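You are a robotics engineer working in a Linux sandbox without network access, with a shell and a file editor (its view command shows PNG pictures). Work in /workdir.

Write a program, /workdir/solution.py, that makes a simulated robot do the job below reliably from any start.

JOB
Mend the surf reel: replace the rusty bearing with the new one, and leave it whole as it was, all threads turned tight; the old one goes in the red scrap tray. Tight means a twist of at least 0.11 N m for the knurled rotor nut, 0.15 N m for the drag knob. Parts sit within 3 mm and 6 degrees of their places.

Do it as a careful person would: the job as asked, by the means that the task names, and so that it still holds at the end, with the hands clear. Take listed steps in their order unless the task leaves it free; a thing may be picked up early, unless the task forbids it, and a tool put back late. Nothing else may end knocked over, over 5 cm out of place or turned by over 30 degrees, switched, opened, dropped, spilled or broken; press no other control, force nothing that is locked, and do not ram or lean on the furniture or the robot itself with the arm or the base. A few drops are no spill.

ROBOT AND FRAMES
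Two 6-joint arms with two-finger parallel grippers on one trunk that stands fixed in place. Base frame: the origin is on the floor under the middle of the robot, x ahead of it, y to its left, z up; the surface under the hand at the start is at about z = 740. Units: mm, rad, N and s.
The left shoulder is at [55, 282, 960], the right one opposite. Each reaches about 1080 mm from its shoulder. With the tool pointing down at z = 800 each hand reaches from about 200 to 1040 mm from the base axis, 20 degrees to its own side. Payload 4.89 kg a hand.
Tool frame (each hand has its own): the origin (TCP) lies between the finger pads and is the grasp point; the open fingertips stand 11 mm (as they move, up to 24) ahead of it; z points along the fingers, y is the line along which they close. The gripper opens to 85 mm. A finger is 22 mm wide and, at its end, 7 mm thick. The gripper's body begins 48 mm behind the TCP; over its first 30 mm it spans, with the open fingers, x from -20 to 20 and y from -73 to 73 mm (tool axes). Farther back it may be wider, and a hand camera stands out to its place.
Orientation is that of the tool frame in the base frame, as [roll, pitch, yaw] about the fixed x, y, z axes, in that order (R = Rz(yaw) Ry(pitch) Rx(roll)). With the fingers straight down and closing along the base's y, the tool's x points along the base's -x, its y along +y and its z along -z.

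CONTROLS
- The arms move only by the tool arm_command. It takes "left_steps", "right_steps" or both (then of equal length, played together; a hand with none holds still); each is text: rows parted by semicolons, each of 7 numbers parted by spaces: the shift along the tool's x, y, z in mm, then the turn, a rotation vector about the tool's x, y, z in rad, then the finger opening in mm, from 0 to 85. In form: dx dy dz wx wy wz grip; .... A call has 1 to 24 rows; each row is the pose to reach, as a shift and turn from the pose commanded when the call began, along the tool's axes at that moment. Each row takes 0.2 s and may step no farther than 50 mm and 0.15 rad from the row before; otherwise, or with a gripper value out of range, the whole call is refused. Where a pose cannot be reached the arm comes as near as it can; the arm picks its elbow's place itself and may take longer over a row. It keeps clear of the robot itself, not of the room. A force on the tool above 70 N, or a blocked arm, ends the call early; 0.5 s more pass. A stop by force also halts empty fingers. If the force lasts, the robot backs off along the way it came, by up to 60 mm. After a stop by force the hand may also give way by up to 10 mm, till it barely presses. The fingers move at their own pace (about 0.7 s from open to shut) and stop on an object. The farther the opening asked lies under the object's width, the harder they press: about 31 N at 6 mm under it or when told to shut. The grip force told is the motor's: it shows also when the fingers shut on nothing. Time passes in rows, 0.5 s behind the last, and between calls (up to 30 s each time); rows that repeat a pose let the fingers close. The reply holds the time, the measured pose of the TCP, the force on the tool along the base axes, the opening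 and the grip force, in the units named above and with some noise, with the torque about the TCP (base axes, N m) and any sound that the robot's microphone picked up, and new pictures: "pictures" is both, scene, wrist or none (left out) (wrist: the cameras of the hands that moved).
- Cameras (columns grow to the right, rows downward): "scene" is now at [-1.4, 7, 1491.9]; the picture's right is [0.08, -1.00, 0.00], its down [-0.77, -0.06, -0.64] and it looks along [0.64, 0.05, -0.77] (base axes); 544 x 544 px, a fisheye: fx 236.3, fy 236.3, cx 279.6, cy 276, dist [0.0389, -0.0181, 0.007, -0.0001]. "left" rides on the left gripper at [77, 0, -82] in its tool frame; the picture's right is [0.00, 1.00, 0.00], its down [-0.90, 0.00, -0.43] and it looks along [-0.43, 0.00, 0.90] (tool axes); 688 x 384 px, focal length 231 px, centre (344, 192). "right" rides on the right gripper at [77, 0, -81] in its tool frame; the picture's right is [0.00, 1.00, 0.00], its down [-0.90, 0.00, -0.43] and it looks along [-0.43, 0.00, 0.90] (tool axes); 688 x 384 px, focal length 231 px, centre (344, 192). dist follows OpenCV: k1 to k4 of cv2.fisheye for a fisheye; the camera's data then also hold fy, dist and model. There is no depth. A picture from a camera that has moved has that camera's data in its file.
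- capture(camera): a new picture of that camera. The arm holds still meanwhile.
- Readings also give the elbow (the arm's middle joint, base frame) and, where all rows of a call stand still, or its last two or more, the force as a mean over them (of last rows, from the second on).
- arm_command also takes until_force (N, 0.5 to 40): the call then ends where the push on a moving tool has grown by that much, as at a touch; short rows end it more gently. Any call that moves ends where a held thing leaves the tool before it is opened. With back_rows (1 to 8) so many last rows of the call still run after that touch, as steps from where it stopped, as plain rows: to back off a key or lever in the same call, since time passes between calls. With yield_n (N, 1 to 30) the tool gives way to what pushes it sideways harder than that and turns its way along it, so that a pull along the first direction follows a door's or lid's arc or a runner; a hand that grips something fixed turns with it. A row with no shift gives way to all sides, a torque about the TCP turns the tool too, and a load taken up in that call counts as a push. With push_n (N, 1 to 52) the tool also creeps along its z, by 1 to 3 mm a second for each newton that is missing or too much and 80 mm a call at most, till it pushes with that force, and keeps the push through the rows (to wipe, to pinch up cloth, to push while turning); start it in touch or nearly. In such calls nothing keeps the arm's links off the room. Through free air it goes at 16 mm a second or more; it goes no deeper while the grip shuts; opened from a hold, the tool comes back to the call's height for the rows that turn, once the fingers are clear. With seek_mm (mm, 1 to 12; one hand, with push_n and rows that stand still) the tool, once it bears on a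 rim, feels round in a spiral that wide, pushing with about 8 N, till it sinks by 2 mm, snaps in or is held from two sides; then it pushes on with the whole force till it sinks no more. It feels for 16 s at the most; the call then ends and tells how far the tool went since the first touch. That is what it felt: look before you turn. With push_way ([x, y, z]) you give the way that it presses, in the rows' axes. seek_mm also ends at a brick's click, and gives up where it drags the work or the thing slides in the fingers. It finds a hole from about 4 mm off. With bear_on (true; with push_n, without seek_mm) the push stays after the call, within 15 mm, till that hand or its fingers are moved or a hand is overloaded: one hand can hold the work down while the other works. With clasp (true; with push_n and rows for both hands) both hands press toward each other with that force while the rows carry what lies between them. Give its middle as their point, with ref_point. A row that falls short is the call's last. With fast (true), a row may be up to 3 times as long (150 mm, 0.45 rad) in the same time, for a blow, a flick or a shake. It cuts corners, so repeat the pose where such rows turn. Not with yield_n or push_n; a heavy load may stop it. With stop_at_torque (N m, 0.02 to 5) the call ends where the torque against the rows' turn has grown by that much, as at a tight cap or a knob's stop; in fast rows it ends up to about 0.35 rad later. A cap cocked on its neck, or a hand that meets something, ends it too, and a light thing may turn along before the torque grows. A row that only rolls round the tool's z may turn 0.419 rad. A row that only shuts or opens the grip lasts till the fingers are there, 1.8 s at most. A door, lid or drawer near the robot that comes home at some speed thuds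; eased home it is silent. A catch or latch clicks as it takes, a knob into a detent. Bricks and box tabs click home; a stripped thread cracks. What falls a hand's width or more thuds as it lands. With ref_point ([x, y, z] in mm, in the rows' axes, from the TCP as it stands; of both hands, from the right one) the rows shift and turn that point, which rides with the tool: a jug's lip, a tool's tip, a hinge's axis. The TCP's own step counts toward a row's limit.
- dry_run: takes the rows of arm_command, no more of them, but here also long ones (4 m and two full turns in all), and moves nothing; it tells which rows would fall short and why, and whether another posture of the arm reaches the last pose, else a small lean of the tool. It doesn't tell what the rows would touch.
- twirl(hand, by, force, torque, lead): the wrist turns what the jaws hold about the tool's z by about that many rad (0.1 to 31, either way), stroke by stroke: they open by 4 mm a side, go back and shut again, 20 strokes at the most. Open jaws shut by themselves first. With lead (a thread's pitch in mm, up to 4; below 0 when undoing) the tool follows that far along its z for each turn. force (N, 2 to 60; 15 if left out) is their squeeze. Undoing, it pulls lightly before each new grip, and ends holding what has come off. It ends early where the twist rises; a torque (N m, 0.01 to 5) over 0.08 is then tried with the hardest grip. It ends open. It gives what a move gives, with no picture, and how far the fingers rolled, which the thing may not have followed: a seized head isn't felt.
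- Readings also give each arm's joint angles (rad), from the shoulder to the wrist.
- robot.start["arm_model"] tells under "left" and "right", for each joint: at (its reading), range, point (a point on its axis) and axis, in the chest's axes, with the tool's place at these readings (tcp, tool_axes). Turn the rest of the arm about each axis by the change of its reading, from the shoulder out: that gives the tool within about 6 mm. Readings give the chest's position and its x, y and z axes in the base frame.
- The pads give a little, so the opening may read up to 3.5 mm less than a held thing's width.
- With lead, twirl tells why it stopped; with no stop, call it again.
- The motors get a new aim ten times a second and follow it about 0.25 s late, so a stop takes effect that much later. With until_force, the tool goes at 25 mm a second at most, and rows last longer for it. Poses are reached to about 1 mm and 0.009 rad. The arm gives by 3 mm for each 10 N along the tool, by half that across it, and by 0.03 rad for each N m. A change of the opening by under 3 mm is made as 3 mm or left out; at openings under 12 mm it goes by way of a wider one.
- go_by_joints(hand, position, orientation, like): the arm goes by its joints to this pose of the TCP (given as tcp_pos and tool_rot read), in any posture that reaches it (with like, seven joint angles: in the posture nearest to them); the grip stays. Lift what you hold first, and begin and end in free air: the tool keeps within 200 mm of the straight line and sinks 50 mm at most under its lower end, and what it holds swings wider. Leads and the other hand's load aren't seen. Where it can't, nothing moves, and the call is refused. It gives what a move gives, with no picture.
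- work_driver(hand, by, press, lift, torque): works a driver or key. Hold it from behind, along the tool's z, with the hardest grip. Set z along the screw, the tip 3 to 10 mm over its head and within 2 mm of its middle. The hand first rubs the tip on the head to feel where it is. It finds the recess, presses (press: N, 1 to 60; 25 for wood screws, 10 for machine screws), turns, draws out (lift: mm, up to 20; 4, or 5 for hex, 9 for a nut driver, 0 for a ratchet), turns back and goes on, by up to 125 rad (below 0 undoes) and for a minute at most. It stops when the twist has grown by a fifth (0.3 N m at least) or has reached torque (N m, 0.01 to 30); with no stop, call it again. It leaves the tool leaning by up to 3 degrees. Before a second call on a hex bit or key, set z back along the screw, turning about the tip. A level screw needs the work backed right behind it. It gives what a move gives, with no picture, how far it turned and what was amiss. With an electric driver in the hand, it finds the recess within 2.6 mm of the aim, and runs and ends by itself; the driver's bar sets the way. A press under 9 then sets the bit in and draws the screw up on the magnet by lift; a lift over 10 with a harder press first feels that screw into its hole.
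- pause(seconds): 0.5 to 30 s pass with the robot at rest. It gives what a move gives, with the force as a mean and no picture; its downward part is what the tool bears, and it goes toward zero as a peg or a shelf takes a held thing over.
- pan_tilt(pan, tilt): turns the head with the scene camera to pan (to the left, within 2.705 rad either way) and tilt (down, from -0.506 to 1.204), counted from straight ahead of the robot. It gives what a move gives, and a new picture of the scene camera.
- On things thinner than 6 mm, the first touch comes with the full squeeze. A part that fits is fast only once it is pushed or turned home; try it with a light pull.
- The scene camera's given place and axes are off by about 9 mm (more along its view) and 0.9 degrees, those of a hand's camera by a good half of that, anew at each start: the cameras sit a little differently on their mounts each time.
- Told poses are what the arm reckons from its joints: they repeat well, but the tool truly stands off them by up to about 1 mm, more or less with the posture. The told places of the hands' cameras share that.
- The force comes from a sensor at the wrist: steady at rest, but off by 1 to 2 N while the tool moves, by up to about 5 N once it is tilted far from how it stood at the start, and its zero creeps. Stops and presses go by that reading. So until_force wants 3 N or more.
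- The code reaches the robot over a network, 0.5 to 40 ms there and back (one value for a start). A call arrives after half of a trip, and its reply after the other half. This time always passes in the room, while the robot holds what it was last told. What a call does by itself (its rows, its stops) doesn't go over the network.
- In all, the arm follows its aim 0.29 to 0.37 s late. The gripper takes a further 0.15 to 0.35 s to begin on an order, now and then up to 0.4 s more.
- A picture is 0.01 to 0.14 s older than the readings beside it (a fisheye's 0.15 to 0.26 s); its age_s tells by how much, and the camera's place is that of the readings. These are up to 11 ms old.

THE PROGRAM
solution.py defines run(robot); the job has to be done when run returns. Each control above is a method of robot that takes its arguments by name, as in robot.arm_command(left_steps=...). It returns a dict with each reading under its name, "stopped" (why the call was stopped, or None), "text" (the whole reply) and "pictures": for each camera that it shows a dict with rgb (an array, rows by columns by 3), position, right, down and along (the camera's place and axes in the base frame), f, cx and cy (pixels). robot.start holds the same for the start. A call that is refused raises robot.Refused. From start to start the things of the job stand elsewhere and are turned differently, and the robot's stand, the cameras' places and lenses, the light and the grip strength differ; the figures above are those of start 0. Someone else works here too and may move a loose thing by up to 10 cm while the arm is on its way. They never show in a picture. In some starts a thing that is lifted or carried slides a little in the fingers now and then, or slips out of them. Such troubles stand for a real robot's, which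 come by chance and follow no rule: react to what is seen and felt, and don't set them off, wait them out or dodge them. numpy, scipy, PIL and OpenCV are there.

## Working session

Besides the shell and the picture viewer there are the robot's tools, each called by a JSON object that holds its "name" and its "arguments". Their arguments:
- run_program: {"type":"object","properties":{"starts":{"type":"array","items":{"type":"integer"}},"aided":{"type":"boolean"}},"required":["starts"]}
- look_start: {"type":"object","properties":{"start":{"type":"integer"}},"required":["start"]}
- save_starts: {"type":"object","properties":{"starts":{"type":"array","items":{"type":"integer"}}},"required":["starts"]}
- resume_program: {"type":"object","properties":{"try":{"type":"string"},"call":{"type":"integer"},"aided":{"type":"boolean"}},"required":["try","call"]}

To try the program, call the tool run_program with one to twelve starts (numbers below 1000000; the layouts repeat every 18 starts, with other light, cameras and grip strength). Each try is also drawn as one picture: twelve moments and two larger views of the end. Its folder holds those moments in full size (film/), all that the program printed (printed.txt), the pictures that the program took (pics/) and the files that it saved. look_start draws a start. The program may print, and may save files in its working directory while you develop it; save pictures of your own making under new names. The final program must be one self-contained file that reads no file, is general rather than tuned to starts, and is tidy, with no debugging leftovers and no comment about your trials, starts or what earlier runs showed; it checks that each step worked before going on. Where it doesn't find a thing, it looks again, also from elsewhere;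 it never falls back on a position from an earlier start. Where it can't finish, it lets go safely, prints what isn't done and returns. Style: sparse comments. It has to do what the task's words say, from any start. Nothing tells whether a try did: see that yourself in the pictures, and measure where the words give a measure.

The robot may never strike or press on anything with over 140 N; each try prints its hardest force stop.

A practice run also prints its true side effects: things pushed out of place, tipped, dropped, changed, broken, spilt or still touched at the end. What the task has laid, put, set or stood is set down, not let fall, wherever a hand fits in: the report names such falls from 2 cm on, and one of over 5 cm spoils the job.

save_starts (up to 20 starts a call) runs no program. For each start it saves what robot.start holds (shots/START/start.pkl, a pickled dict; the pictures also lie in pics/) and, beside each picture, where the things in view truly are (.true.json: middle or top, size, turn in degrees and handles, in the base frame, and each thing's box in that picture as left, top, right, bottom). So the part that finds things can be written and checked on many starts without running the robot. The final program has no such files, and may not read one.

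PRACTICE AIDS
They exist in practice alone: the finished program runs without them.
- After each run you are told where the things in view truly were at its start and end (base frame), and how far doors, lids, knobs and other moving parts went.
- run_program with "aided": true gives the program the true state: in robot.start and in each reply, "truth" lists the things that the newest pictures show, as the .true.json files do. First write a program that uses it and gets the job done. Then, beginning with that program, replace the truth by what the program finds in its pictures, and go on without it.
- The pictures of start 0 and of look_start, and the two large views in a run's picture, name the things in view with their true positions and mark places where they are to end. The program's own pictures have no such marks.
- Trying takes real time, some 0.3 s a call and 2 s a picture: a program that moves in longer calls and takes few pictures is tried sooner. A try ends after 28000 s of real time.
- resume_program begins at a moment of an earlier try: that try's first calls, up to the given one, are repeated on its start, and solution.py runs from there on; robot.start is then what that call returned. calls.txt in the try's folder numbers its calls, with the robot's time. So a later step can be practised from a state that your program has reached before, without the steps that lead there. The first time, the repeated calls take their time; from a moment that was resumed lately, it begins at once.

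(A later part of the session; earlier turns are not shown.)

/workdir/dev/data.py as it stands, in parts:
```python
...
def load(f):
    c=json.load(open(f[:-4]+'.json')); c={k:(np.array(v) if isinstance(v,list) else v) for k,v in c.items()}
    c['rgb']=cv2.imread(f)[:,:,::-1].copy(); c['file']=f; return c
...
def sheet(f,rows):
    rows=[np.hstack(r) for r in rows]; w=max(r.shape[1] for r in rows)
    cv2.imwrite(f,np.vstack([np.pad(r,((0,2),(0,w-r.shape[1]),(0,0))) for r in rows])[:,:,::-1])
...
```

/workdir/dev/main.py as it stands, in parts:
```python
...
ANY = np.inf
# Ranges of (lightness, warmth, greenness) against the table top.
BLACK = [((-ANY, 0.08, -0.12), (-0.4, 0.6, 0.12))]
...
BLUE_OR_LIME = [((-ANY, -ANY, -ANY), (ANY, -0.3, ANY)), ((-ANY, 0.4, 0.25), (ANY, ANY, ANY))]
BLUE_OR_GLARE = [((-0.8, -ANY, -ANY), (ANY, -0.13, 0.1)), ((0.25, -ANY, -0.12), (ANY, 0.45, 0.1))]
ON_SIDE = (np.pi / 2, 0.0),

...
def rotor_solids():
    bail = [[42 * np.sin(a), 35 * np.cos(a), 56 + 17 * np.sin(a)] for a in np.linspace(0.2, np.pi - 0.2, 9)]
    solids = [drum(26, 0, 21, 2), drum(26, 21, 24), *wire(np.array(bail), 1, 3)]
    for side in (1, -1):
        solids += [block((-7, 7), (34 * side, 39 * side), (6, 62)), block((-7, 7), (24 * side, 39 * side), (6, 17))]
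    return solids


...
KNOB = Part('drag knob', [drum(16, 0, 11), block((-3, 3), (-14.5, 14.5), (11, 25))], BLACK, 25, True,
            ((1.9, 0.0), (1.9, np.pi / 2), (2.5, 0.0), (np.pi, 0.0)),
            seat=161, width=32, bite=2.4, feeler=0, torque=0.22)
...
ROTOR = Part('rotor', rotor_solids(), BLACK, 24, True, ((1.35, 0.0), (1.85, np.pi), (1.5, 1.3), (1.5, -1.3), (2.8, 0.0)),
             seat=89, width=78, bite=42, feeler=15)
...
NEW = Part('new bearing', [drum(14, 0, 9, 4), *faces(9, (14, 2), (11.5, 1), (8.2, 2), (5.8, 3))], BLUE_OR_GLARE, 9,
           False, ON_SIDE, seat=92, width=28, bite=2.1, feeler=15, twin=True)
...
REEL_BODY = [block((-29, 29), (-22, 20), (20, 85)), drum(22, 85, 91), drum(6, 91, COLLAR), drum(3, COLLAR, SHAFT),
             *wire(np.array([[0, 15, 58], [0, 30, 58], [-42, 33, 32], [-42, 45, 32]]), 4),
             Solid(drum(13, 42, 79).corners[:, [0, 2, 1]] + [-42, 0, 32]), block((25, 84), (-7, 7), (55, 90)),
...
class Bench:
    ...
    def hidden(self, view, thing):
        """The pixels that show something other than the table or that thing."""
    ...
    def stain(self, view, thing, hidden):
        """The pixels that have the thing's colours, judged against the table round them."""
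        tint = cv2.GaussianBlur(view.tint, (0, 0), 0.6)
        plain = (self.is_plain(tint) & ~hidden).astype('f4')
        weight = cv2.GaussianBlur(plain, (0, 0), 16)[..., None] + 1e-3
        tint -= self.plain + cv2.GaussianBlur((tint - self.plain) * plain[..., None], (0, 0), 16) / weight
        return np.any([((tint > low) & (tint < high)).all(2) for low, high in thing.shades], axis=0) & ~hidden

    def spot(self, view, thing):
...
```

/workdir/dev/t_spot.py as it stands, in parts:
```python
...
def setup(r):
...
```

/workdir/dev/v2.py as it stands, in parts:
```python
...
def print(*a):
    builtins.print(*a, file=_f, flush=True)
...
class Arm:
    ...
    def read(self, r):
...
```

```bash
cd /workdir/dev; cat v2.py
```

```text
import json
from dataclasses import dataclass
import numpy as np
import cv2
from scipy.spatial.transform import Rotation as Rot

DOWN = np.diag([-1.0, 1.0, -1.0])
TABLE = 740.0
TRUTH = {}
LOG = []
rng = np.random.default_rng(1)
import builtins
_f = open('log.txt', 'w')
def print(*a):
    builtins.print(*a, file=_f, flush=True)
np.set_printoptions(suppress=True, precision=2)
def short(s):
    s = s or ''
    for k, v in (('changed by as much', 'TOUCH'), ('torque grew', 'TORQ'), ('sank and bears', 'SANK'), ('left the tool', 'LOST')):
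        if k in s: return v
    return s[25:130]


def facing(yaw=0.0, lean=0.0):
    return Rot.from_euler('yz', [-lean, yaw]).as_matrix() @ DOWN


def tip(width):
    return np.sqrt(57.5 ** 2 - (width / 2 - 5.7) ** 2) - 33


class Dropped(Exception):
    pass


class Failed(Exception):
    pass


class Arm:
    def __init__(self, robot, hand):
        self.robot, self.hand = robot, hand
        self.read(robot.start)
        self.p, self.R = self.pos.copy(), self.rot.copy()
        self.grip = min(85.0, self.width)

    def read(self, r):
        h = self.hand
        self.r = r
        TRUTH.update({t['name']: t for t in r.get('truth', [])})
        self.pos = np.array(r[h + '_tcp_pos'], float)
        self.rot = Rot.from_euler('xyz', r[h + '_tool_rot']).as_matrix()
        self.force = np.array(r.get(h + '_mean force', r[h + '_ft_force']), float)
        self.twist = -r[h + '_torque'][2] * -1
        self.width = r[h + '_gripper_width']
        self.wrist = r[h + '_joint angles'][6]

    def text(self, poses):
        return '; '.join('%.3f %.3f %.3f %.5f %.5f %.5f %.2f' % (
            *self.R.T @ (p - self.p), *Rot.from_matrix(self.R.T @ R).as_rotvec(), g) for p, R, g in poses)

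    def send(self, text, p, R, grip, **kw):
        start = self.p
        r = self.robot.arm_command(**{self.hand + '_steps': text}, **kw)
        self.read(r)
        self.p, self.R, self.grip = np.array(p, float), R, grip
        stop = r['stopped'] or ''
        if 'left the tool' in stop:
            self.p, self.R = self.pos.copy(), self.rot.copy()
            raise Dropped
        if 'now the measured' in stop:
            self.p, self.R = self.pos.copy(), self.rot.copy()
        elif 'push_n' in kw:
            self.p[2] = self.pos[2] - 0.3 * self.force[2]
        elif stop:
            way = (self.p - start) / max(np.linalg.norm(self.p - start), 1e-6)
            self.p = start + way * (way @ (self.pos - start))
        return stop

    def go(self, p=None, R=None, grip=None, step=40.0, hold=0, **kw):
        p = self.p.copy() if p is None else np.array(p, float)
        R = self.R if R is None else R
        grip = self.grip if grip is None else grip
        w = Rot.from_matrix(self.R.T @ R).as_rotvec()
        n = int(max(1, np.ceil(np.linalg.norm(p - self.p) / step), np.ceil(np.linalg.norm(w) / 0.14)))
        poses = [(self.p + (p - self.p) * i / n, self.R @ Rot.from_rotvec(w * i / n).as_matrix(), grip) for i in range(1, n + 1)]
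        poses += [poses[-1]] * hold
        for i in range(0, len(poses), 20):
            stop = self.send(self.text(poses[i:i + 20]), *poses[i:i + 20][-1], **kw)
            if stop:
                return stop
        return ''

    def fly(self, p=None, R=None, grip=None, step=40.0):
        stop = self.go(p, R, grip, step, hold=1)
        if not stop and 1.5 < np.linalg.norm(self.pos - self.p) < 12:
            print('   resync', self.pos - self.p)
            goal, self.p = self.p, self.pos.copy()
            stop = self.go(goal, hold=1)
        if stop or np.linalg.norm(self.pos - self.p) > 4:
            self.show('FLY')
            raise Failed('blocked ' + stop)
        self.p += 0.5 * (self.pos - self.p)
        self.R = self.R @ Rot.from_rotvec(0.3 * Rot.from_matrix(self.R.T @ self.rot).as_rotvec()).as_matrix()

    def to_z(self, z, **kw):
        return self.go([*self.p[:2], z], **kw)

    def rows(self, rows, **kw):
        last = rows[-1]
        text = '; '.join('0 0 %.3f 0 0 %.4f %.1f' % tuple(r) for r in rows)
        return self.send(text, self.p + self.R[:, 2] * last[0], self.R @ Rot.from_rotvec([0, 0, last[1]]).as_matrix(), last[2], **kw)

    def snap(self, tag=''):
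        r = self.robot.capture(camera=self.hand)
        TRUTH.update({t['name']: t for t in r.get('truth', [])})
        LOG.append((tag, self.pos.tolist(), self.rot.tolist(), self.width, dict(TRUTH)))
        json.dump(LOG, open('log.json', 'w'))
        return r['pictures'][self.hand]

    def show(self, tag='', name=None):
        r = self.r
        t = TRUTH.get(name)
        print(tag, 't', r['t'], self.pos, 'F', self.force, 'Tz', self.twist, 'w', self.width, 'gf', r[self.hand + '_grasp_force'], 'j', self.wrist, short(r['stopped']), r.get('heard', ''),
              (t['centre'], t['yaw'], t.get('tilt'), t['foot_top_z']) if t else '')


def roll(angle, z, grip, step=0.41):
    n = max(1, int(np.ceil(abs(angle) / step)))
    return [[z, angle * i / n, grip] for i in range(1, n + 1)]


@dataclass
class Part:
    name: str
    radius: float
    height: float
    seat: float
    hold: float
    width: float
    spread: float
    rim: float       # height of the foot where it first can meet the shaft's top
    torque: float = 0.0
    spot: tuple = (0, 0)


KNOB = Part('drag knob', 16, 25, 901, 26, 32, 44, 910, 0.22, (90, -200))
SPOOL = Part('reel spool', 28.5, 44, 857, 56.5, 56, 68, 885, 0, (0, -215))
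SPACER = Part('spool spacer', 9.5, 6, 876, 25.5, 19, 31, 910, 0, (-72, -230))
RATCHET = Part('click ratchet', 12.5, 6, 870, 25.3, 25, 37, 910, 0, (-72, -160))
NUT = Part('knurled rotor nut', 12.5, 15, 854, 32, 25, 33, 910, 0.18, (-142, -170))
ROTOR = Part('rotor', 26, 74, 829, 56, 78, 85, 898, 0, (-132, -70))
NEW = Part('new bearing', 14, 9, 832, 26, 28, 40, 910)
STACK = [KNOB, SPOOL, SPACER, RATCHET, NUT, ROTOR]


def true_xy(part):
    t = TRUTH[part.name]
    c = np.array(t['centre'][:2], float)
    if part is ROTOR:
        a = np.radians(t['yaw'] + 90)
        c -= 8 * np.array([np.cos(a), np.sin(a)])
    return c


class Job:
    def __init__(self, robot):
        self.robot = robot
        self.arm = Arm(robot, 'right')

    def over(self, xy, z, R=DOWN, grip=None, high=985):
        a = self.arm
        if np.linalg.norm(a.p[:2] - xy) > 8:
            if a.p[2] < high - 2:
                a.fly([*a.p[:2], high], step=25)
            a.fly([*xy, high], R, grip)
        a.fly([*xy, z], R, grip, step=30)

    def survey(self):
        a = self.arm
        Arm(self.robot, 'left').go([400, 450, 1200], DOWN)
        a.fly([600, -100, 1130], DOWN); a.snap('over')
        c = true_xy(KNOB) + rng.normal(0, 0.4, 2)
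        a.fly([*c, 1130] + np.array([0, -170, 0])); a.snap('over')
        a.fly([*c, 1130] + np.array([0, 200, 0])); a.snap('over')
        for d, yaw in (([40, 60, 975], 0), ([40, -60, 975], 0), ([0, 0, 955], -1.57), ([0, 0, 955], 0), ([0, 0, 955], 1.57)):
            a.fly(np.r_[c, 0] + d, facing(yaw)); a.snap('cal')
        self.axis = c
        a.fly([*c, 962], DOWN, 0)
        a.go(hold=2)
        a.to_z(940, until_force=3, step=2); a.show('top')
        self.dz = a.pos[2] - tip(0) - 926
        print('dz', self.dz)
        a.to_z(955, grip=KNOB.spread, hold=3)
        for yaw in (1.57, 0):
            a.go([*c, KNOB.seat + KNOB.hold + self.dz], facing(yaw), hold=1); p0 = a.pos.copy()
            a.go(grip=20); a.go(hold=3); print('centre', yaw, p0[:2] - true_xy(KNOB), a.pos[:2] - true_xy(KNOB), a.force, a.width)
            k = 0 if yaw else 1
            self.axis = self.axis.copy(); self.axis[k] = a.pos[k]
            a.go(grip=KNOB.spread)

    def unscrew(self, part):
        a = self.arm
        shut = part.width - 10
        for k in range(14):
            a.rows(roll(2.85 - a.wrist, 0, part.spread) + [[0, 2.85 - a.wrist, part.spread]] * 2)
            before = a.force[2]
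            stop = a.rows([[0, 0, shut], [-1.2, 0, shut]] + roll(-5.7, -1.2, shut) + [[-3, -5.7, shut]] * 3)
            print('   pull', round(a.force[2] - before, 1), a.width)
            if a.force[2] - before > -2.5:
                z = a.p[2]
                if not a.to_z(z + 8, until_force=6, step=1.5):
                    a.show('free after %d' % (k + 1), part.name)
                    return
                a.show('not free', part.name); a.to_z(z)
            a.rows([[2.1, 0, shut], [2.1, 0, part.spread]])
        raise Failed('unscrew')

    def take_off(self, part):
        a = self.arm
        z = part.seat + part.hold + self.dz
        self.over(self.axis, max(z + 25, 945), grip=part.spread); a.snap('on ' + part.name)
        if a.to_z(z, until_force=8, step=5, hold=1):
            a.show('HIT'); raise Failed('hit')
        if part.torque:
            self.unscrew(part)
        else:
            a.go(grip=max(0, part.width - 12), hold=1)
        a.show('gripped', part.name)
        a.to_z(max(a.p[2] + 10, 918 + part.hold), step=10)
        if part.torque:
            a.rows(roll(self.wrist0 - a.wrist, 0, a.grip))
        a.fly(R=DOWN); a.snap('held ' + part.name)
        xy = self.axis + part.spot
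        a.fly([*xy, a.p[2]]); a.fly([*xy, TABLE + part.hold + 12], step=30)
        a.to_z(TABLE + part.hold - 8, until_force=3, step=2); a.show('down', part.name)
        a.go(grip=part.spread, hold=1); a.to_z(880, grip=None, step=25)

    def look(self, part, xy):
        a = self.arm
        a.fly([*a.p[:2], 950], grip=70); a.fly([xy[0] + 60, xy[1], 950]); a.snap('far ' + part.name)
        a.fly([*xy, 950])
        a.fly([*xy, TABLE + part.height + 75]); a.snap('near ' + part.name)

    def scrap(self):
        a = self.arm
        R = facing(0, np.radians(22))
        def pose(yaw, up):
            R = facing(yaw, np.radians(22))
            c = np.r_[self.axis, 0] - 5 * R[:, 0]
            c[2] = 837.3 + self.dz + up
            return c - 23.8 * R[:, 2], R
        p, R = pose(0, 0)
        a.fly([*a.p[:2], 985]); a.fly([*self.axis, 985], grip=40); a.snap('bare')
        a.fly([*p[:2], 985], R); a.fly(p + [0, 0, 30])
        if a.go(p, until_force=8, step=5, hold=1):
            a.show('HIT'); raise Failed('hit')
        a.go(grip=16, hold=1); a.show('old', 'rusty bearing')
        up = 0
        for k in range(9):
            poses = []
            for i in (1, 2, 3, 4, 3, 2, 1, 0, -1, -2, -3, -4, -3, -2, -1, 0):
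                up += 0.33
                poses.append((*pose(0.135 * i, up), a.grip))
            a.send(a.text(poses), *poses[-1]); a.show('pull %.1f' % up, 'rusty bearing')
        a.to_z(p[2] + 90, step=10); a.show('pulled', 'rusty bearing'); a.snap('held old')
        t = np.array(TRUTH['red scrap tray']['top'], float)
        q = np.r_[t[:2], 749.3] - 23.8 * R[:, 2] + [4.6, 0, 0]
        a.fly([*q[:2], a.p[2]]); a.snap('tray'); a.fly(q + [0, 0, 35])
        a.to_z(q[2] - 8, until_force=3, step=3); a.show('in tray', 'rusty bearing')
        a.go(grip=40, hold=1); a.to_z(900, step=25); a.snap('tray after'); a.fly([*a.p[:2], 985], DOWN)

    def pick(self, part):
        a = self.arm
        for k in range(3):
            xy = true_xy(part)
            R = DOWN
            d = xy - self.axis
            if part is NEW and abs(d[0]) < 60 and abs(d[1]) < 120:
                R = facing(-np.sign(d[1]) * 1.57)
            self.over(xy, TABLE + part.height + 75, R, 70 if part is not ROTOR else 85); a.snap('near ' + part.name)
            if np.linalg.norm(true_xy(part) - xy) > 3:
                print('MOVED', part.name, xy, true_xy(part)); continue
            xy = xy + rng.normal(0, 0.8, 2)
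            a.fly([*xy, TABLE + max(part.height + 30, part.hold + 10)], grip=part.spread)
            if a.to_z(TABLE + part.hold, until_force=8, step=5, hold=1):
                a.show('HIT', part.name)
            else:
                a.go(grip=max(0, part.width - 12), hold=1); a.show('picked', part.name)
                if abs(a.width - part.width) < 3:
                    a.snap('grip ' + part.name)
                    return
            a.go(grip=part.spread); a.to_z(900)
        raise Failed('pick')

    def gauge(self):
        a = self.arm
        c = a.p.copy()
        for k in (0, 1):
            e = np.eye(3)[k]; ends = []
            for sgn in (1, -1):
                a.go(c + sgn * 4 * e, until_force=3, step=1.0); ends.append(a.pos[k])
            c[k] = np.mean(ends); a.go(c); print('     gauge', k, np.array(ends) - self.axis[k])
        return c

    def twist_in(self, push=14):
        a = self.arm
        a.rows(roll(1.2, 0, a.grip, 0.3) + [[0, 1.2 - 0.3 * i, a.grip] for i in range(1, 9)] + [[0, -1.2 + 0.3 * i, a.grip] for i in range(1, 5)], push_n=push)

    def trials(self):
        a = self.arm; part = NEW
        spot = self.axis + [-110, 90] if np.linalg.norm(np.array(TRUTH['red scrap tray']['top'][:2]) - self.axis - [-110, 90]) > 110 else self.axis + [-140, 20]
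        self.pick(part)
        for k in range(3):
            self.over(spot, 780, high=945 if k else 900); a.to_z(755, until_force=3, step=3); a.go(grip=40); a.to_z(766.0, hold=1); a.go(grip=16)
            off = rng.normal(0, 1, 2) * [0.7, 0.35]
            self.over(self.axis + off, 945, high=945); a.fly([*a.p[:2], 902], step=10)
            mode = 0
            a.to_z(882, until_force=4, step=2)
            if a.pos[2] > 891:
                a.rows([[0, 0, a.grip]] * 2, push_n=10, seek_mm=3); a.show('  seek', part.name)
            z0 = a.pos[2]; xy0 = a.pos[:2] - self.axis
            if mode == 1:
                a.rows([[0, 0, a.grip]] * 2, push_n=25, seek_mm=1.5)
            else:
                self.twist_in()
            t = TRUTH[part.name]
            print('TRIAL', mode, 'off', off, 'at', xy0, 'z0 %.1f sank %.1f' % (z0, z0 - a.pos[2]), 'end', a.pos[:2] - self.axis, 'foot', t['foot_top_z'], 'tilt', t['tilt'], 'F', a.force, short(a.r['stopped']))
            if t['foot_top_z'][0] < 861:
                a.go(grip=40); a.go([*self.axis, max(865, t['foot_top_z'][0] + 25)], DOWN, hold=1); a.go(grip=16)
            while a.pos[2] < 900:
                rows = [[-0.8 * (i + 1), 0.4 * j, a.grip] for i, j in enumerate((1, 2, 3, 2, 1, 0, -1, -2, -3, -2, -1, 0))]
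                a.rows(rows)
            a.fly([*a.p[:2], 945], step=15)
        self.over(spot, 780, high=945); a.to_z(755, until_force=3, step=3); a.go(grip=40); a.to_z(900)

    def put_on(self, part):
        a = self.arm
        self.pick(part)
        top = 916 + part.hold
        self.over(self.axis, top, high=top + 4); a.snap('held ' + part.name); a.show('above', part.name)
        if part is KNOB:
            a.go(R=facing(self.knob_yaw)); a.show('turned', part.name)
        a.fly([*self.axis, min(top, part.rim + part.hold + 5)], step=8)
        goal = part.seat + part.hold + self.dz + (6.2 if part.torque else 10 if part is NEW else 0)
        for k in range(5):
            stop = a.to_z(goal - 3, until_force=4, step=4); a.show('  lower', part.name)
            if a.pos[2] < goal + 1.5:
                break
            if part is NEW and a.pos[2] < 864 + part.hold:
                if k: a.to_z(891); self.gauge(); a.to_z(882, until_force=4, step=2)
                self.twist_in(); a.show('  twisted', part.name)
                if a.pos[2] < 859 + part.hold: break
                continue
            a.rows([[0, 0, a.grip]] * 2, push_n=10, seek_mm=3); a.show('  seek', part.name)
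            if a.pos[2] < goal + 1.5:
                break
        else:
            raise Failed('insert')
        if part.torque:
            self.screw(part)
        a.go(grip=part.spread, hold=1); a.show('released', part.name)
        if part is NEW:
            a.go([*self.axis, a.p[2] + 14]); a.go(grip=15, hold=1)
            a.to_z(860, until_force=3, step=3); a.show('on top', part.name)
            a.rows([[0, 0, 15]] * 14, push_n=45); a.show('pressed', part.name)
            a.to_z(a.p[2] + 5); a.show('up')
            a.to_z(860, until_force=3, step=2); a.show('on top', part.name)
            a.to_z(a.p[2] + 5, grip=30)
        a.to_z(955, step=20); a.snap('on ' + part.name)

    def screw(self, part):
        a = self.arm
        shut = part.width - 10
        z = part.seat + part.hold + self.dz
        total = 0
        for k in range(12):
            a.go(grip=part.spread)
            a.go([*self.axis, max(z, z + 5.7 - total / 6.28)])
            a.rows(roll(-2.85 - a.wrist, 0, part.spread))
            w0 = a.wrist
            if total < 26:
                stop = a.rows([[0, 0, shut]] + roll(5.7, 1.3, shut), stop_at_torque=0.08)
            else:
                a.go(grip=shut)
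                stop = a.rows(roll(5.7, 1.3, shut, 0.24), stop_at_torque=0.08)
            total += a.wrist - w0
            a.show('  stroke %d %.2f' % (k, total), part.name)
            if stop:
                a.go(grip=part.spread)
                a.rows(roll(self.wrist0 - 0.5 - a.wrist, 0, part.spread)); a.go(hold=1); a.show('  zero', part.name)
                bias = a.twist
                a.go(grip=shut, hold=1)
                log = []
                for i in range(14):
                    a.rows([[0, 0.08, shut]] * 2); total += 0.08
                    log.append('%.2f/%d' % (a.twist - bias, TRUTH[part.name]['yaw']))
                    if a.twist - bias >= part.torque: break
                print('  snug', ' '.join(log), 'total %.2f' % total)
                if a.twist - bias >= part.torque: break
        else:
            raise Failed('screw')
        a.go(grip=part.spread); a.go(R=DOWN)

    def run(self):
        global rng
        seed = int(self.arm.pos.sum() * 10); rng = np.random.default_rng(seed); self.knob_yaw = rng.uniform(-1, 1)
        self.survey()
        self.axis0 = true_xy(KNOB)
        self.wrist0 = self.arm.wrist
        def attempt(f, part, again):
            for k in range(3):
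                try:
                    return f()
                except Dropped:
                    a = self.arm; a.show('DROP', part.name); self.robot.pause(seconds=1)
                    a.go(grip=85); a.fly([*a.p[:2], 1030]); a.fly(R=DOWN); a.snap('drop ' + part.name); a.show('LIES', part.name)
                    if TRUTH[part.name]['tilt'] > 10: raise Failed('tilted')
                    if not again and TRUTH[part.name]['foot_top_z'][0] < 750: return
        for part in STACK:
            attempt(lambda: self.take_off(part), part, False)
        attempt(self.scrap, Part('rusty bearing', 0, 0, 0, 0, 0, 0, 0), False)
        attempt(self.trials, NEW, False)
        for part in [NEW] + STACK[::-1]:
            attempt(lambda: self.put_on(part), part, True)
        self.arm.fly([*self.axis, 1050]); self.arm.snap('end')


def run(robot):
    job = Job(robot)
    try:
        job.run()
        builtins.print('done')
    except (Dropped, Failed) as e:
        job.arm.show('END %r' % e); builtins.print('END', repr(e))
        robot.pause(seconds=1)
        job.arm.go(grip=85); job.arm.to_z(1050); job.arm.snap('fail')
    print({n: (t.get('centre'), t['yaw'], t.get('tilt')) for n, t in TRUTH.items() if 'peg' not in n})
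```

```bash
cd /workdir/dev; cat t_spot.py t_spot2.py t_spot3.py data.py; ls /workdir /workdir/*/ | head -80
```

```text
import sys; sys.path.insert(0,'dev')
from data import *
import main as M
from main import *
import pickle,time
np.set_printoptions(suppress=True,precision=2,linewidth=200)
NAMES={'drag knob':KNOB,'reel spool':SPOOL,'spool spacer':SPACER,'click ratchet':RATCHET,'knurled rotor nut':NUT,'rotor':ROTOR,'rusty bearing':OLD,'new bearing':NEW,'scrap tray':TRAY}
D=pickle.load(open('/workdir/dev/cal.pkl','rb'))
def setup(r):
    L,fs=shots(r); ax,m,t=D[r]; o=np.r_[ax,740]
    b=Bench(); b.chart([View(load(f),o,m) for f in fs[:3]])
    def view(i):
        l=L[i]; R=np.array(l[2]); p=np.array(l[1])-o
        return View(load(fs[i]),o,m,[box_corners(x)@R.T+p for x in hand_boxes(min(l[3],85))[:3]])
    def truth(i):
        b.poses={}
        for n,T in L[i][4].items():
            if n in NAMES:
                th=NAMES[n]; yaw=np.radians(T['yaw']+(0 if th is TRAY else 90))
                b.poses[th]=turned(yaw),np.r_[txy(T)-t,T['foot_top_z'][0]-740]
    return L,fs,b,view,truth
if __name__=='__main__':
    rows=[]
    for r in sorted(D):
        if r[5:8]=='020' and r!='runs/020_start20': continue
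        L,fs,b,view,truth=setup(r)
        lf=L[0][4].get('leaflet'); t=D[r][2]
        print(r,b.bounds.ravel(),b.fixed[-1].corners.min(0)[:2],b.fixed[-1].corners.max(0)[1], lf and (lf['centre'][0]-t[0]-72,lf['centre'][1]-t[1]-210,lf['centre'][1]-t[1]+210,lf['yaw']))
    for r,idx in (('runs/016_start0',[0,1,2,5,7,10,16,18,22,26,30,36]),):
        L,fs,b,view,truth=setup(r); row=[]
        for i in idx:
            truth(i); v=view(i); h=b.hidden(v,NEW); im=load(fs[i])['rgb']; im=(255*(im/255)**.6).astype('u1')
            e=cv2.morphologyEx(h.astype('u1'),cv2.MORPH_GRADIENT,np.ones((2,2)))>0; im[e]=(255,0,255)
            row.append(cv2.resize(im[::-1,::-1],None,fx=.95,fy=.95))
        rows+=[row[k:k+3] for k in range(0,12,3)]
    sheet('/tmp/m1.png',rows)
from t_spot import *
import sys
runs=[r for r in sorted(D) if r[5:8]=='016' or r in('runs/019_start3','runs/019_start11','runs/020_start16','runs/020_start20','runs/020_start7')][int(sys.argv[1])::2]
out=[]
for r in runs:
    L,fs,b,view,truth=setup(r)
    print(r,b.fixed[-1].corners.min(0)[:2],b.fixed[-1].corners.max(0)[1],flush=True)
    for i,l in enumerate(L):
        tag=l[0]
        if tag=='over': ths=[NEW,TRAY]+([KNOB,SPOOL,SPACER,RATCHET,NUT,ROTOR,OLD] if i==2 else [])
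        elif tag.startswith('near '): ths=[NAMES[tag[5:]]]
        elif tag=='bare': ths=[KNOB,SPOOL,SPACER,RATCHET,NUT,ROTOR,NEW,TRAY,OLD]
        elif tag in('tray after','end'): ths=[OLD,TRAY]
        else: continue
        v=view(i)
        for th in ths:
            truth(i); T=b.poses.get(th)
            if T is not None and T[1][2]>50: T=None
            if th not in b.poses or T is None:
                # keep it on the shaft as a fixed thing, so that it stays masked
                extra=[Solid(s.corners@b.poses[th][0].T+b.poses[th][1]) for s in th.solids] if th in b.poses else []
            else: extra=[]
            keep=b.fixed; b.fixed=keep+extra
            t0=time.time(); b.spot(v,th); b.fixed=keep
            for pose,m,vis in b.fits:
                e=pose[1]-T[1] if T is not None else np.full(3,999.)
                dy=np.degrees(wrap(heading(pose[0][:,0])-heading(T[0][:,0]))) if T is not None else 0
                out.append((r,i,tag,th.name,e,np.degrees(np.arccos(pose[0][2,2])),dy,m,vis,time.time()-t0,pose[1]))
            if T is not None and not any(np.linalg.norm(p[1][:2]-T[1][:2])<15 for p,_,_ in b.fits): out.append((r,i,tag,th.name,None))
pickle.dump(out,open('/tmp/spot%s.pkl'%sys.argv[1],'wb'))
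import pickle,numpy as np,collections
np.set_printoptions(suppress=True,precision=2,linewidth=200)
O=pickle.load(open('/tmp/spot0.pkl','rb'))+pickle.load(open('/tmp/spot1.pkl','rb'))
G=collections.defaultdict(list); F=collections.defaultdict(list)
for o in O:
    k=(o[3],o[2].split()[0])
    if o[4] is None: print('MISS',o[:4])
    elif np.linalg.norm(o[4][:2])<15:
        G[k].append(np.r_[o[4][:2],o[5],o[6] if o[3] in('rotor',) else (o[6]+90)%180-90 if o[3] in('drag knob','scrap tray') else 0,o[7],o[8],o[9]])
        if o[5]>5 and o[8]>.4: print('TILT',o[:4],o[5],'%.2f %.2f'%(o[7],o[8]))
    elif o[8]>0.4: F[o[3]].append((round(o[7],2),round(o[8],2),o[0][5:],o[1],o[10].round().tolist()))
for k in sorted(G):
    a=np.array(G[k]); a=a[a[:,5]>0.4]
    print(k,len(a),'err',a[:,:2].mean(0),a[:,:2].std(0),'yaw %.1f'%np.abs(a[:,3]).max(),'match',np.sort(a[:,4])[:3],'%.2f'%np.median(a[:,4]),'vis %.2f'%a[:,5].min(),'t %.1f'%a[:,6].mean())
for k in F: print('FALSE',k,sorted(F[k])[::-1][:4])
import json, glob, numpy as np, cv2, os
def load(f):
    c=json.load(open(f[:-4]+'.json')); c={k:(np.array(v) if isinstance(v,list) else v) for k,v in c.items()}
    c['rgb']=cv2.imread(f)[:,:,::-1].copy(); c['file']=f; return c
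def shots(run):
    if not os.path.exists(run+'/log.json'): return []
    L=json.load(open(run+'/log.json'))
    fs=sorted(glob.glob(run+'/pics/*_right.png'),key=lambda f:int(os.path.basename(f).split('_')[0]))[1:]
    return L,fs
def proj(c,P):
    d=P-c['position']; z=d@c['along']
    return c['cx']+c['f']*(d@c['right'])/z, c['cy']+c['f']*(d@c['down'])/z
def ortho(c,xy,z,half,s):
    g=np.arange(-half,half,1/s)+0.5/s
    X,Y=np.meshgrid(-g,-g,indexing='ij')
    P=np.stack([X+xy[0],Y+xy[1],np.full_like(X,z)],-1)
    u,v=proj(c,P)
    return cv2.remap(c['rgb'],u.astype('f4')-0.5,v.astype('f4')-0.5,cv2.INTER_CUBIC)
def sheet(f,rows):
    rows=[np.hstack(r) for r in rows]; w=max(r.shape[1] for r in rows)
    cv2.imwrite(f,np.vstack([np.pad(r,((0,2),(0,w-r.shape[1]),(0,0))) for r in rows])[:,:,::-1])
def txy(t):
    c=np.array(t['centre'][:2],float)
    if t['name']=='rotor':
        a=np.radians(t['yaw']+90); c-=8*np.array([np.cos(a),np.sin(a)])
    return c
/workdir:
dev
pics
runs
shots
solution.py
start0

/workdir/dev/:
__pycache__
base.py
cal.pkl
cal_all.py
crop.py
data.py
eye0.py
fit0.py
main.py
mont.py
ortho.py
t_cal.py
t_fit.py
t_spot.py
t_spot2.py
t_spot3.py
v1.py
v1lib.py
v2.py

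/workdir/pics/:

/workdir/runs/:
002_start1
003_start0
004_start0
005_start0
006_start0
007_start0
008_start0
009_start0
010_start0
011_start0
012_start0
013_start0
013_start3
014_start1
014_start11
014_start14
014_start15
014_start2
014_start3
014_start4
014_start5
014_start6
014_start7
014_start8
014_start9
015_start0
016_start0
016_start1
016_start10
016_start12
016_start13
016_start15
016_start17
016_start2
016_start5
016_start6
016_start7
016_start8
017_start10
018_start10
019_start1
019_start10
019_start11
019_start12
019_start15
019_start16
019_start3
019_start5
```

```bash
cd /workdir && python - <<'E'
s=open('dev/main.py').read()
s=s.replace("bail = [[42 * np.sin(a), 35 * np.cos(a), 56 + 17 * np.sin(a)] for a in np.linspace(0.2, np.pi - 0.2, 9)]",
"bail = [[39.2 * np.sin(a), 37.3 * np.cos(a), 56.5 + 16.3 * np.sin(a)] for a in np.linspace(0.1, np.pi - 0.1, 9)]")
s=s.replace("[[0, 15, 58], [0, 30, 58], [-42, 33, 32], [-42, 45, 32]]","[[0, 15, 58], [0, 39, 58], [-42, 39, 32]]")
old=s[s.index("# Ranges of (lightness"):s.index("ON_SIDE =")]
new='''

def shade(light=(-ANY, ANY), warm=(-ANY, ANY), green=(-ANY, ANY), crisp=(-ANY, ANY)):
    """A range of looks, in log ratios against the table top."""
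    return np.array([light, warm, green, crisp]).T


BLACK = [shade((-ANY, -0.4), (0.14, 0.6), (-0.12, 0.06))]
RED = [shade(warm=(0.6, ANY), green=(-ANY, -0.2))]
CREAM = [shade((0.2, ANY), (0.15, 0.7), (-0.12, 0.15))]
BRASS = [shade(warm=(0.55, ANY), green=(0.08, ANY))]
RUST = [shade((-ANY, 0.1), (0.4, ANY), (-0.2, 0.1))]
BLUE_OR_LIME = [shade(warm=(-ANY, -0.3)), shade(warm=(0.4, ANY), green=(0.25, ANY))]
STEEL_AND_BLUE = [shade((-0.8, ANY), (-ANY, -0.13), (-ANY, 0.1)), shade((0.25, ANY), (-ANY, 0.45), (-0.12, 0.1)),
                  shade((-0.7, ANY), (-ANY, 0.25), (-0.12, 0.1), (0.05, ANY))]
'''
s=s.replace(old,new).replace("BLUE_OR_GLARE","STEEL_AND_BLUE")
s=s.replace('''        return np.any([((tint > low) & (tint < high)).all(2) for low, high in thing.shades], axis=0) & ~hidden
''','''        detail = tint[..., 0] - cv2.GaussianBlur(tint[..., 0], (0, 0), 2.4)
        looks = np.dstack([tint, np.sqrt(cv2.GaussianBlur(detail ** 2 * ~hidden, (0, 0), 1.5))])
        return np.any([((looks > low) & (looks < high)).all(2) for low, high in thing.shades], axis=0) & ~hidden
''')
open('dev/main.py','w').write(s)
E
sed -n 1,3p dev/t_spot2.py; (python dev/t_spot2.py 0 >/dev/null & python dev/t_spot2.py 1 > /dev/null; wait); python dev/t_spot3.py
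```

```text
from t_spot import *
import sys
runs=[r for r in sorted(D) if r[5:8]=='016' or r in('runs/019_start3','runs/019_start11','runs/020_start16','runs/020_start20','runs/020_start7')][int(sys.argv[1])::2]
MISS ('runs/016_start15', 2, 'over', 'new bearing')
MISS ('runs/020_start20', 21, 'bare', 'drag knob')
('click ratchet', 'bare') 16 err [-0.27 -0.06] [0.45 0.41] yaw 0.0 match [0.64 0.68 0.68] 0.72 vis 1.00 t 0.3
('click ratchet', 'near') 15 err [-0.25 -0.42] [0.28 0.26] yaw 0.0 match [0.61 0.64 0.66] 0.69 vis 1.00 t 0.2
('drag knob', 'bare') 15 err [-0.41  0.48] [0.57 0.26] yaw 5.6 match [0.54 0.55 0.55] 0.58 vis 1.00 t 0.4
('drag knob', 'near') 14 err [ 0.82 -0.38] [0.37 0.29] yaw 5.4 match [0.49 0.56 0.61] 0.68 vis 1.00 t 0.4
('new bearing', 'bare') 16 err [ 0.06 -0.01] [0.42 0.41] yaw 0.0 match [0.44 0.44 0.47] 0.50 vis 1.00 t 1.0
('new bearing', 'near') 14 err [ 0.16 -0.27] [0.41 0.43] yaw 0.0 match [0.27 0.35 0.37] 0.46 vis 1.00 t 0.9
('new bearing', 'over') 50 err [-0.18  0.19] [0.52 0.44] yaw 0.0 match [0.25 0.3  0.32] 0.41 vis 0.80 t 0.8
('rotor', 'bare') 16 err [0.41 0.13] [0.43 0.41] yaw 180.0 match [0.23 0.26 0.29] 0.40 vis 0.75 t 1.1
('rotor', 'near') 17 err [-0.52 -0.32] [0.39 0.34] yaw 180.0 match [0.4  0.41 0.41] 0.47 vis 1.00 t 1.1
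('rotor nut', 'bare') 16 err [-0.23 -0.58] [0.32 0.48] yaw 0.0 match [0.48 0.5  0.5 ] 0.52 vis 0.97 t 0.2
('rotor nut', 'near') 15 err [ 0.43 -0.15] [0.41 0.28] yaw 0.0 match [0.58 0.58 0.59] 0.60 vis 1.00 t 0.2
('rusty bearing', 'end') 3 err [1.74 2.16] [1.47 2.12] yaw 0.0 match [0.19 0.2  0.28] 0.20 vis 1.00 t 0.3
('rusty bearing', 'tray') 12 err [0.49 0.21] [0.6  0.42] yaw 0.0 match [0.3  0.39 0.45] 0.46 vis 1.00 t 0.2
('scrap tray', 'bare') 16 err [1.4 1. ] [1.15 0.41] yaw 1.1 match [0.66 0.67 0.69] 0.74 vis 0.89 t 0.3
('scrap tray', 'end') 3 err [1.56 1.54] [0.89 0.32] yaw 0.4 match [0.67 0.72 0.76] 0.72 vis 0.89 t 0.2
('scrap tray', 'over') 49 err [0.71 0.62] [0.82 1.26] yaw 2.9 match [0.62 0.65 0.67] 0.76 vis 0.60 t 0.3
('scrap tray', 'tray') 12 err [ 2.47 -0.09] [0.6  0.62] yaw 1.0 match [0.74 0.78 0.79] 0.83 vis 0.91 t 0.3
('spacer', 'bare') 16 err [-0.18 -0.27] [0.4  0.34] yaw 0.0 match [0.78 0.78 0.79] 0.80 vis 1.00 t 0.2
('spacer', 'near') 14 err [ 0.56 -0.33] [0.34 0.2 ] yaw 0.0 match [0.83 0.83 0.83] 0.84 vis 1.00 t 0.2
('spool', 'bare') 16 err [ 0.53 -0.4 ] [0.44 0.36] yaw 0.0 match [0.49 0.49 0.49] 0.51 vis 1.00 t 0.3
('spool', 'near') 14 err [ 0.64 -0.41] [0.42 0.36] yaw 0.0 match [0.43 0.49 0.49] 0.50 vis 1.00 t 0.3
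FALSE new bearing [(np.float64(0.28), np.float64(0.9), '016_start6', 0, [93.0, -53.0, 14.0]), (np.float64(0.28), np.float64(0.88), '020_start16', 20, [65.0, 52.0, 14.0]), (np.float64(0.28), np.float64(0.87), '016_start0', 0, [89.0, -44.0, 14.0]), (np.float64(0.27), np.float64(0.5), '016_start7', 32, [81.0, -46.0, 14.0])]
FALSE scrap tray [(np.float64(0.76), np.float64(1.0), '016_start8', 1, [20.0, 204.0, 0.0]), (np.float64(0.75), np.float64(1.0), '016_start8', 0, [19.0, 203.0, 0.0])]/workdir/dev/t_spot2.py:28: RuntimeWarning: invalid value encountered in arccos
  out.append((r,i,tag,th.name,e,np.degrees(np.arccos(pose[0][2,2])),dy,m,vis,time.time()-t0,pose[1]))
/workdir/dev/t_spot2.py:28: RuntimeWarning: invalid value encountered in arccos
  out.append((r,i,tag,th.name,e,np.degrees(np.arccos(pose[0][2,2])),dy,m,vis,time.time()-t0,pose[1]))
```

```bash
cd /workdir && cat > dev/t_dbg.py <<'E'
from t_spot import *
O=pickle.load(open('/tmp/spot0.pkl','rb'))+pickle.load(open('/tmp/spot1.pkl','rb'))
print([(o[0],o[1],o[2],round(o[7],2)) for o in O if o[3]=='rotor' and o[4] is not None and abs(o[6])>20])
print(sorted([(round(float(o[7]),2),o[0][5:],o[1],o[10].round().tolist(),round(o[5])) for o in O if o[3]=='new bearing' and o[4] is not None and np.linalg.norm(o[4][:2])>15 and o[8]>.4])[::-1][:30])
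cases=[('runs/016_start15',2,NEW),('runs/020_start20',21,KNOB),('runs/016_start6',0,NEW),('runs/020_start16',20,NEW)]+[(o[0],o[1],ROTOR) for o in O if o[3]=='rotor' and o[4] is not None and abs(o[6])>20][:4]
row=[]
for r,i,th in cases:
    L,fs,b,view,truth=setup(r); truth(i); v=view(i); h=b.hidden(v,th); st=b.stain(v,th,h)
    im=load(fs[i])['rgb']; im=(255*(im/255)**.6).astype('u1')
    e=cv2.morphologyEx(h.astype('u1'),cv2.MORPH_GRADIENT,np.ones((2,2)))>0; im[e]=(255,0,255)
    e=cv2.morphologyEx(st.astype('u1'),cv2.MORPH_GRADIENT,np.ones((2,2)))>0; im[e]=(0,255,0)
    row.append(im[::-1,::-1])
sheet('/tmp/m1.png',[row[k:k+2] for k in range(0,len(row),2)])
E
python dev/t_dbg.py
```

```text
[('runs/016_start0', 31, 'near rotor', np.float64(0.49)), ('runs/016_start0', 40, 'near rotor', np.float64(0.48)), ('runs/016_start10', 31, 'near rotor', np.float64(0.48)), ('runs/016_start13', 31, 'near rotor', np.float64(0.49)), ('runs/016_start17', 31, 'near rotor', np.float64(0.47)), ('runs/016_start7', 31, 'near rotor', np.float64(0.48)), ('runs/020_start16', 20, 'bare', np.float64(0.4)), ('runs/020_start7', 20, 'bare', np.float64(0.35)), ('runs/020_start7', 30, 'near rotor', np.float64(0.45)), ('runs/016_start12', 31, 'near rotor', np.float64(0.41)), ('runs/016_start12', 32, 'bare', np.float64(0.34)), ('runs/016_start15', 31, 'near rotor', np.float64(0.41)), ('runs/016_start15', 32, 'bare', np.float64(0.29)), ('runs/016_start2', 31, 'near rotor', np.float64(0.49)), ('runs/016_start2', 40, 'near rotor', np.float64(0.49)), ('runs/016_start2', 41, 'near rotor', np.float64(0.46)), ('runs/016_start8', 31, 'near rotor', np.float64(0.45)), ('runs/019_start3', 20, 'bare', np.float64(0.35)), ('runs/020_start20', 31, 'near rotor', np.float64(0.5))]
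[(0.28, '020_start16', 20, [65.0, 52.0, 14.0], 90), (0.28, '016_start6', 0, [93.0, -53.0, 14.0], 90), (0.28, '016_start0', 0, [89.0, -44.0, 14.0], 90), (0.27, '016_start7', 32, [81.0, -46.0, 14.0], 90), (0.25, '016_start13', 0, [92.0, -52.0, 14.0], 90), (0.24, '020_start16', 1, [66.0, -57.0, 14.0], 90), (0.24, '016_start17', 0, [90.0, -53.0, 14.0], 90), (0.23, '016_start5', 32, [64.0, -52.0, 14.0], 90), (0.22, '020_start20', 21, [71.0, 52.0, 14.0], 90), (0.22, '016_start8', 1, [66.0, -56.0, 14.0], 90), (0.21, '016_start12', 1, [62.0, -48.0, 14.0], 90), (0.2, '020_start16', 0, [93.0, -50.0, 14.0], 90), (0.2, '019_start11', 20, [65.0, 42.0, 14.0], 90), (0.2, '019_start11', 1, [86.0, -55.0, 14.0], 90), (0.2, '019_start11', 0, [67.0, 45.0, 14.0], 90), (0.2, '016_start17', 32, [61.0, 51.0, 14.0], 90), (0.2, '016_start13', 32, [70.0, 52.0, 14.0], 90), (0.2, '016_start12', 32, [68.0, 46.0, 14.0], 90), (0.2, '016_start10', 32, [67.0, 43.0, 14.0], 90), (0.2, '016_start1', 0, [99.0, 54.0, 14.0], 90), (0.19, '020_start20', 1, [96.0, -55.0, 14.0], 90), (0.19, '016_start10', 32, [70.0, -40.0, 14.0], 90), (0.18, '016_start7', 32, [62.0, 52.0, 14.0], 90), (0.18, '016_start2', 0, [101.0, -52.0, 14.0], 90), (0.18, '016_start15', 0, [95.0, -44.0, 14.0], 90), (0.18, '016_start12', 32, [63.0, -51.0, 14.0], 90), (0.18, '016_start0', 0, [98.0, 54.0, 14.0], 90), (0.17, '016_start7', 1, [64.0, -48.0, 14.0], 90), (0.17, '016_start6', 1, [99.0, -55.0, 14.0], 90), (0.17, '016_start17', 32, [71.0, -42.0, 14.0], 90)]
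```

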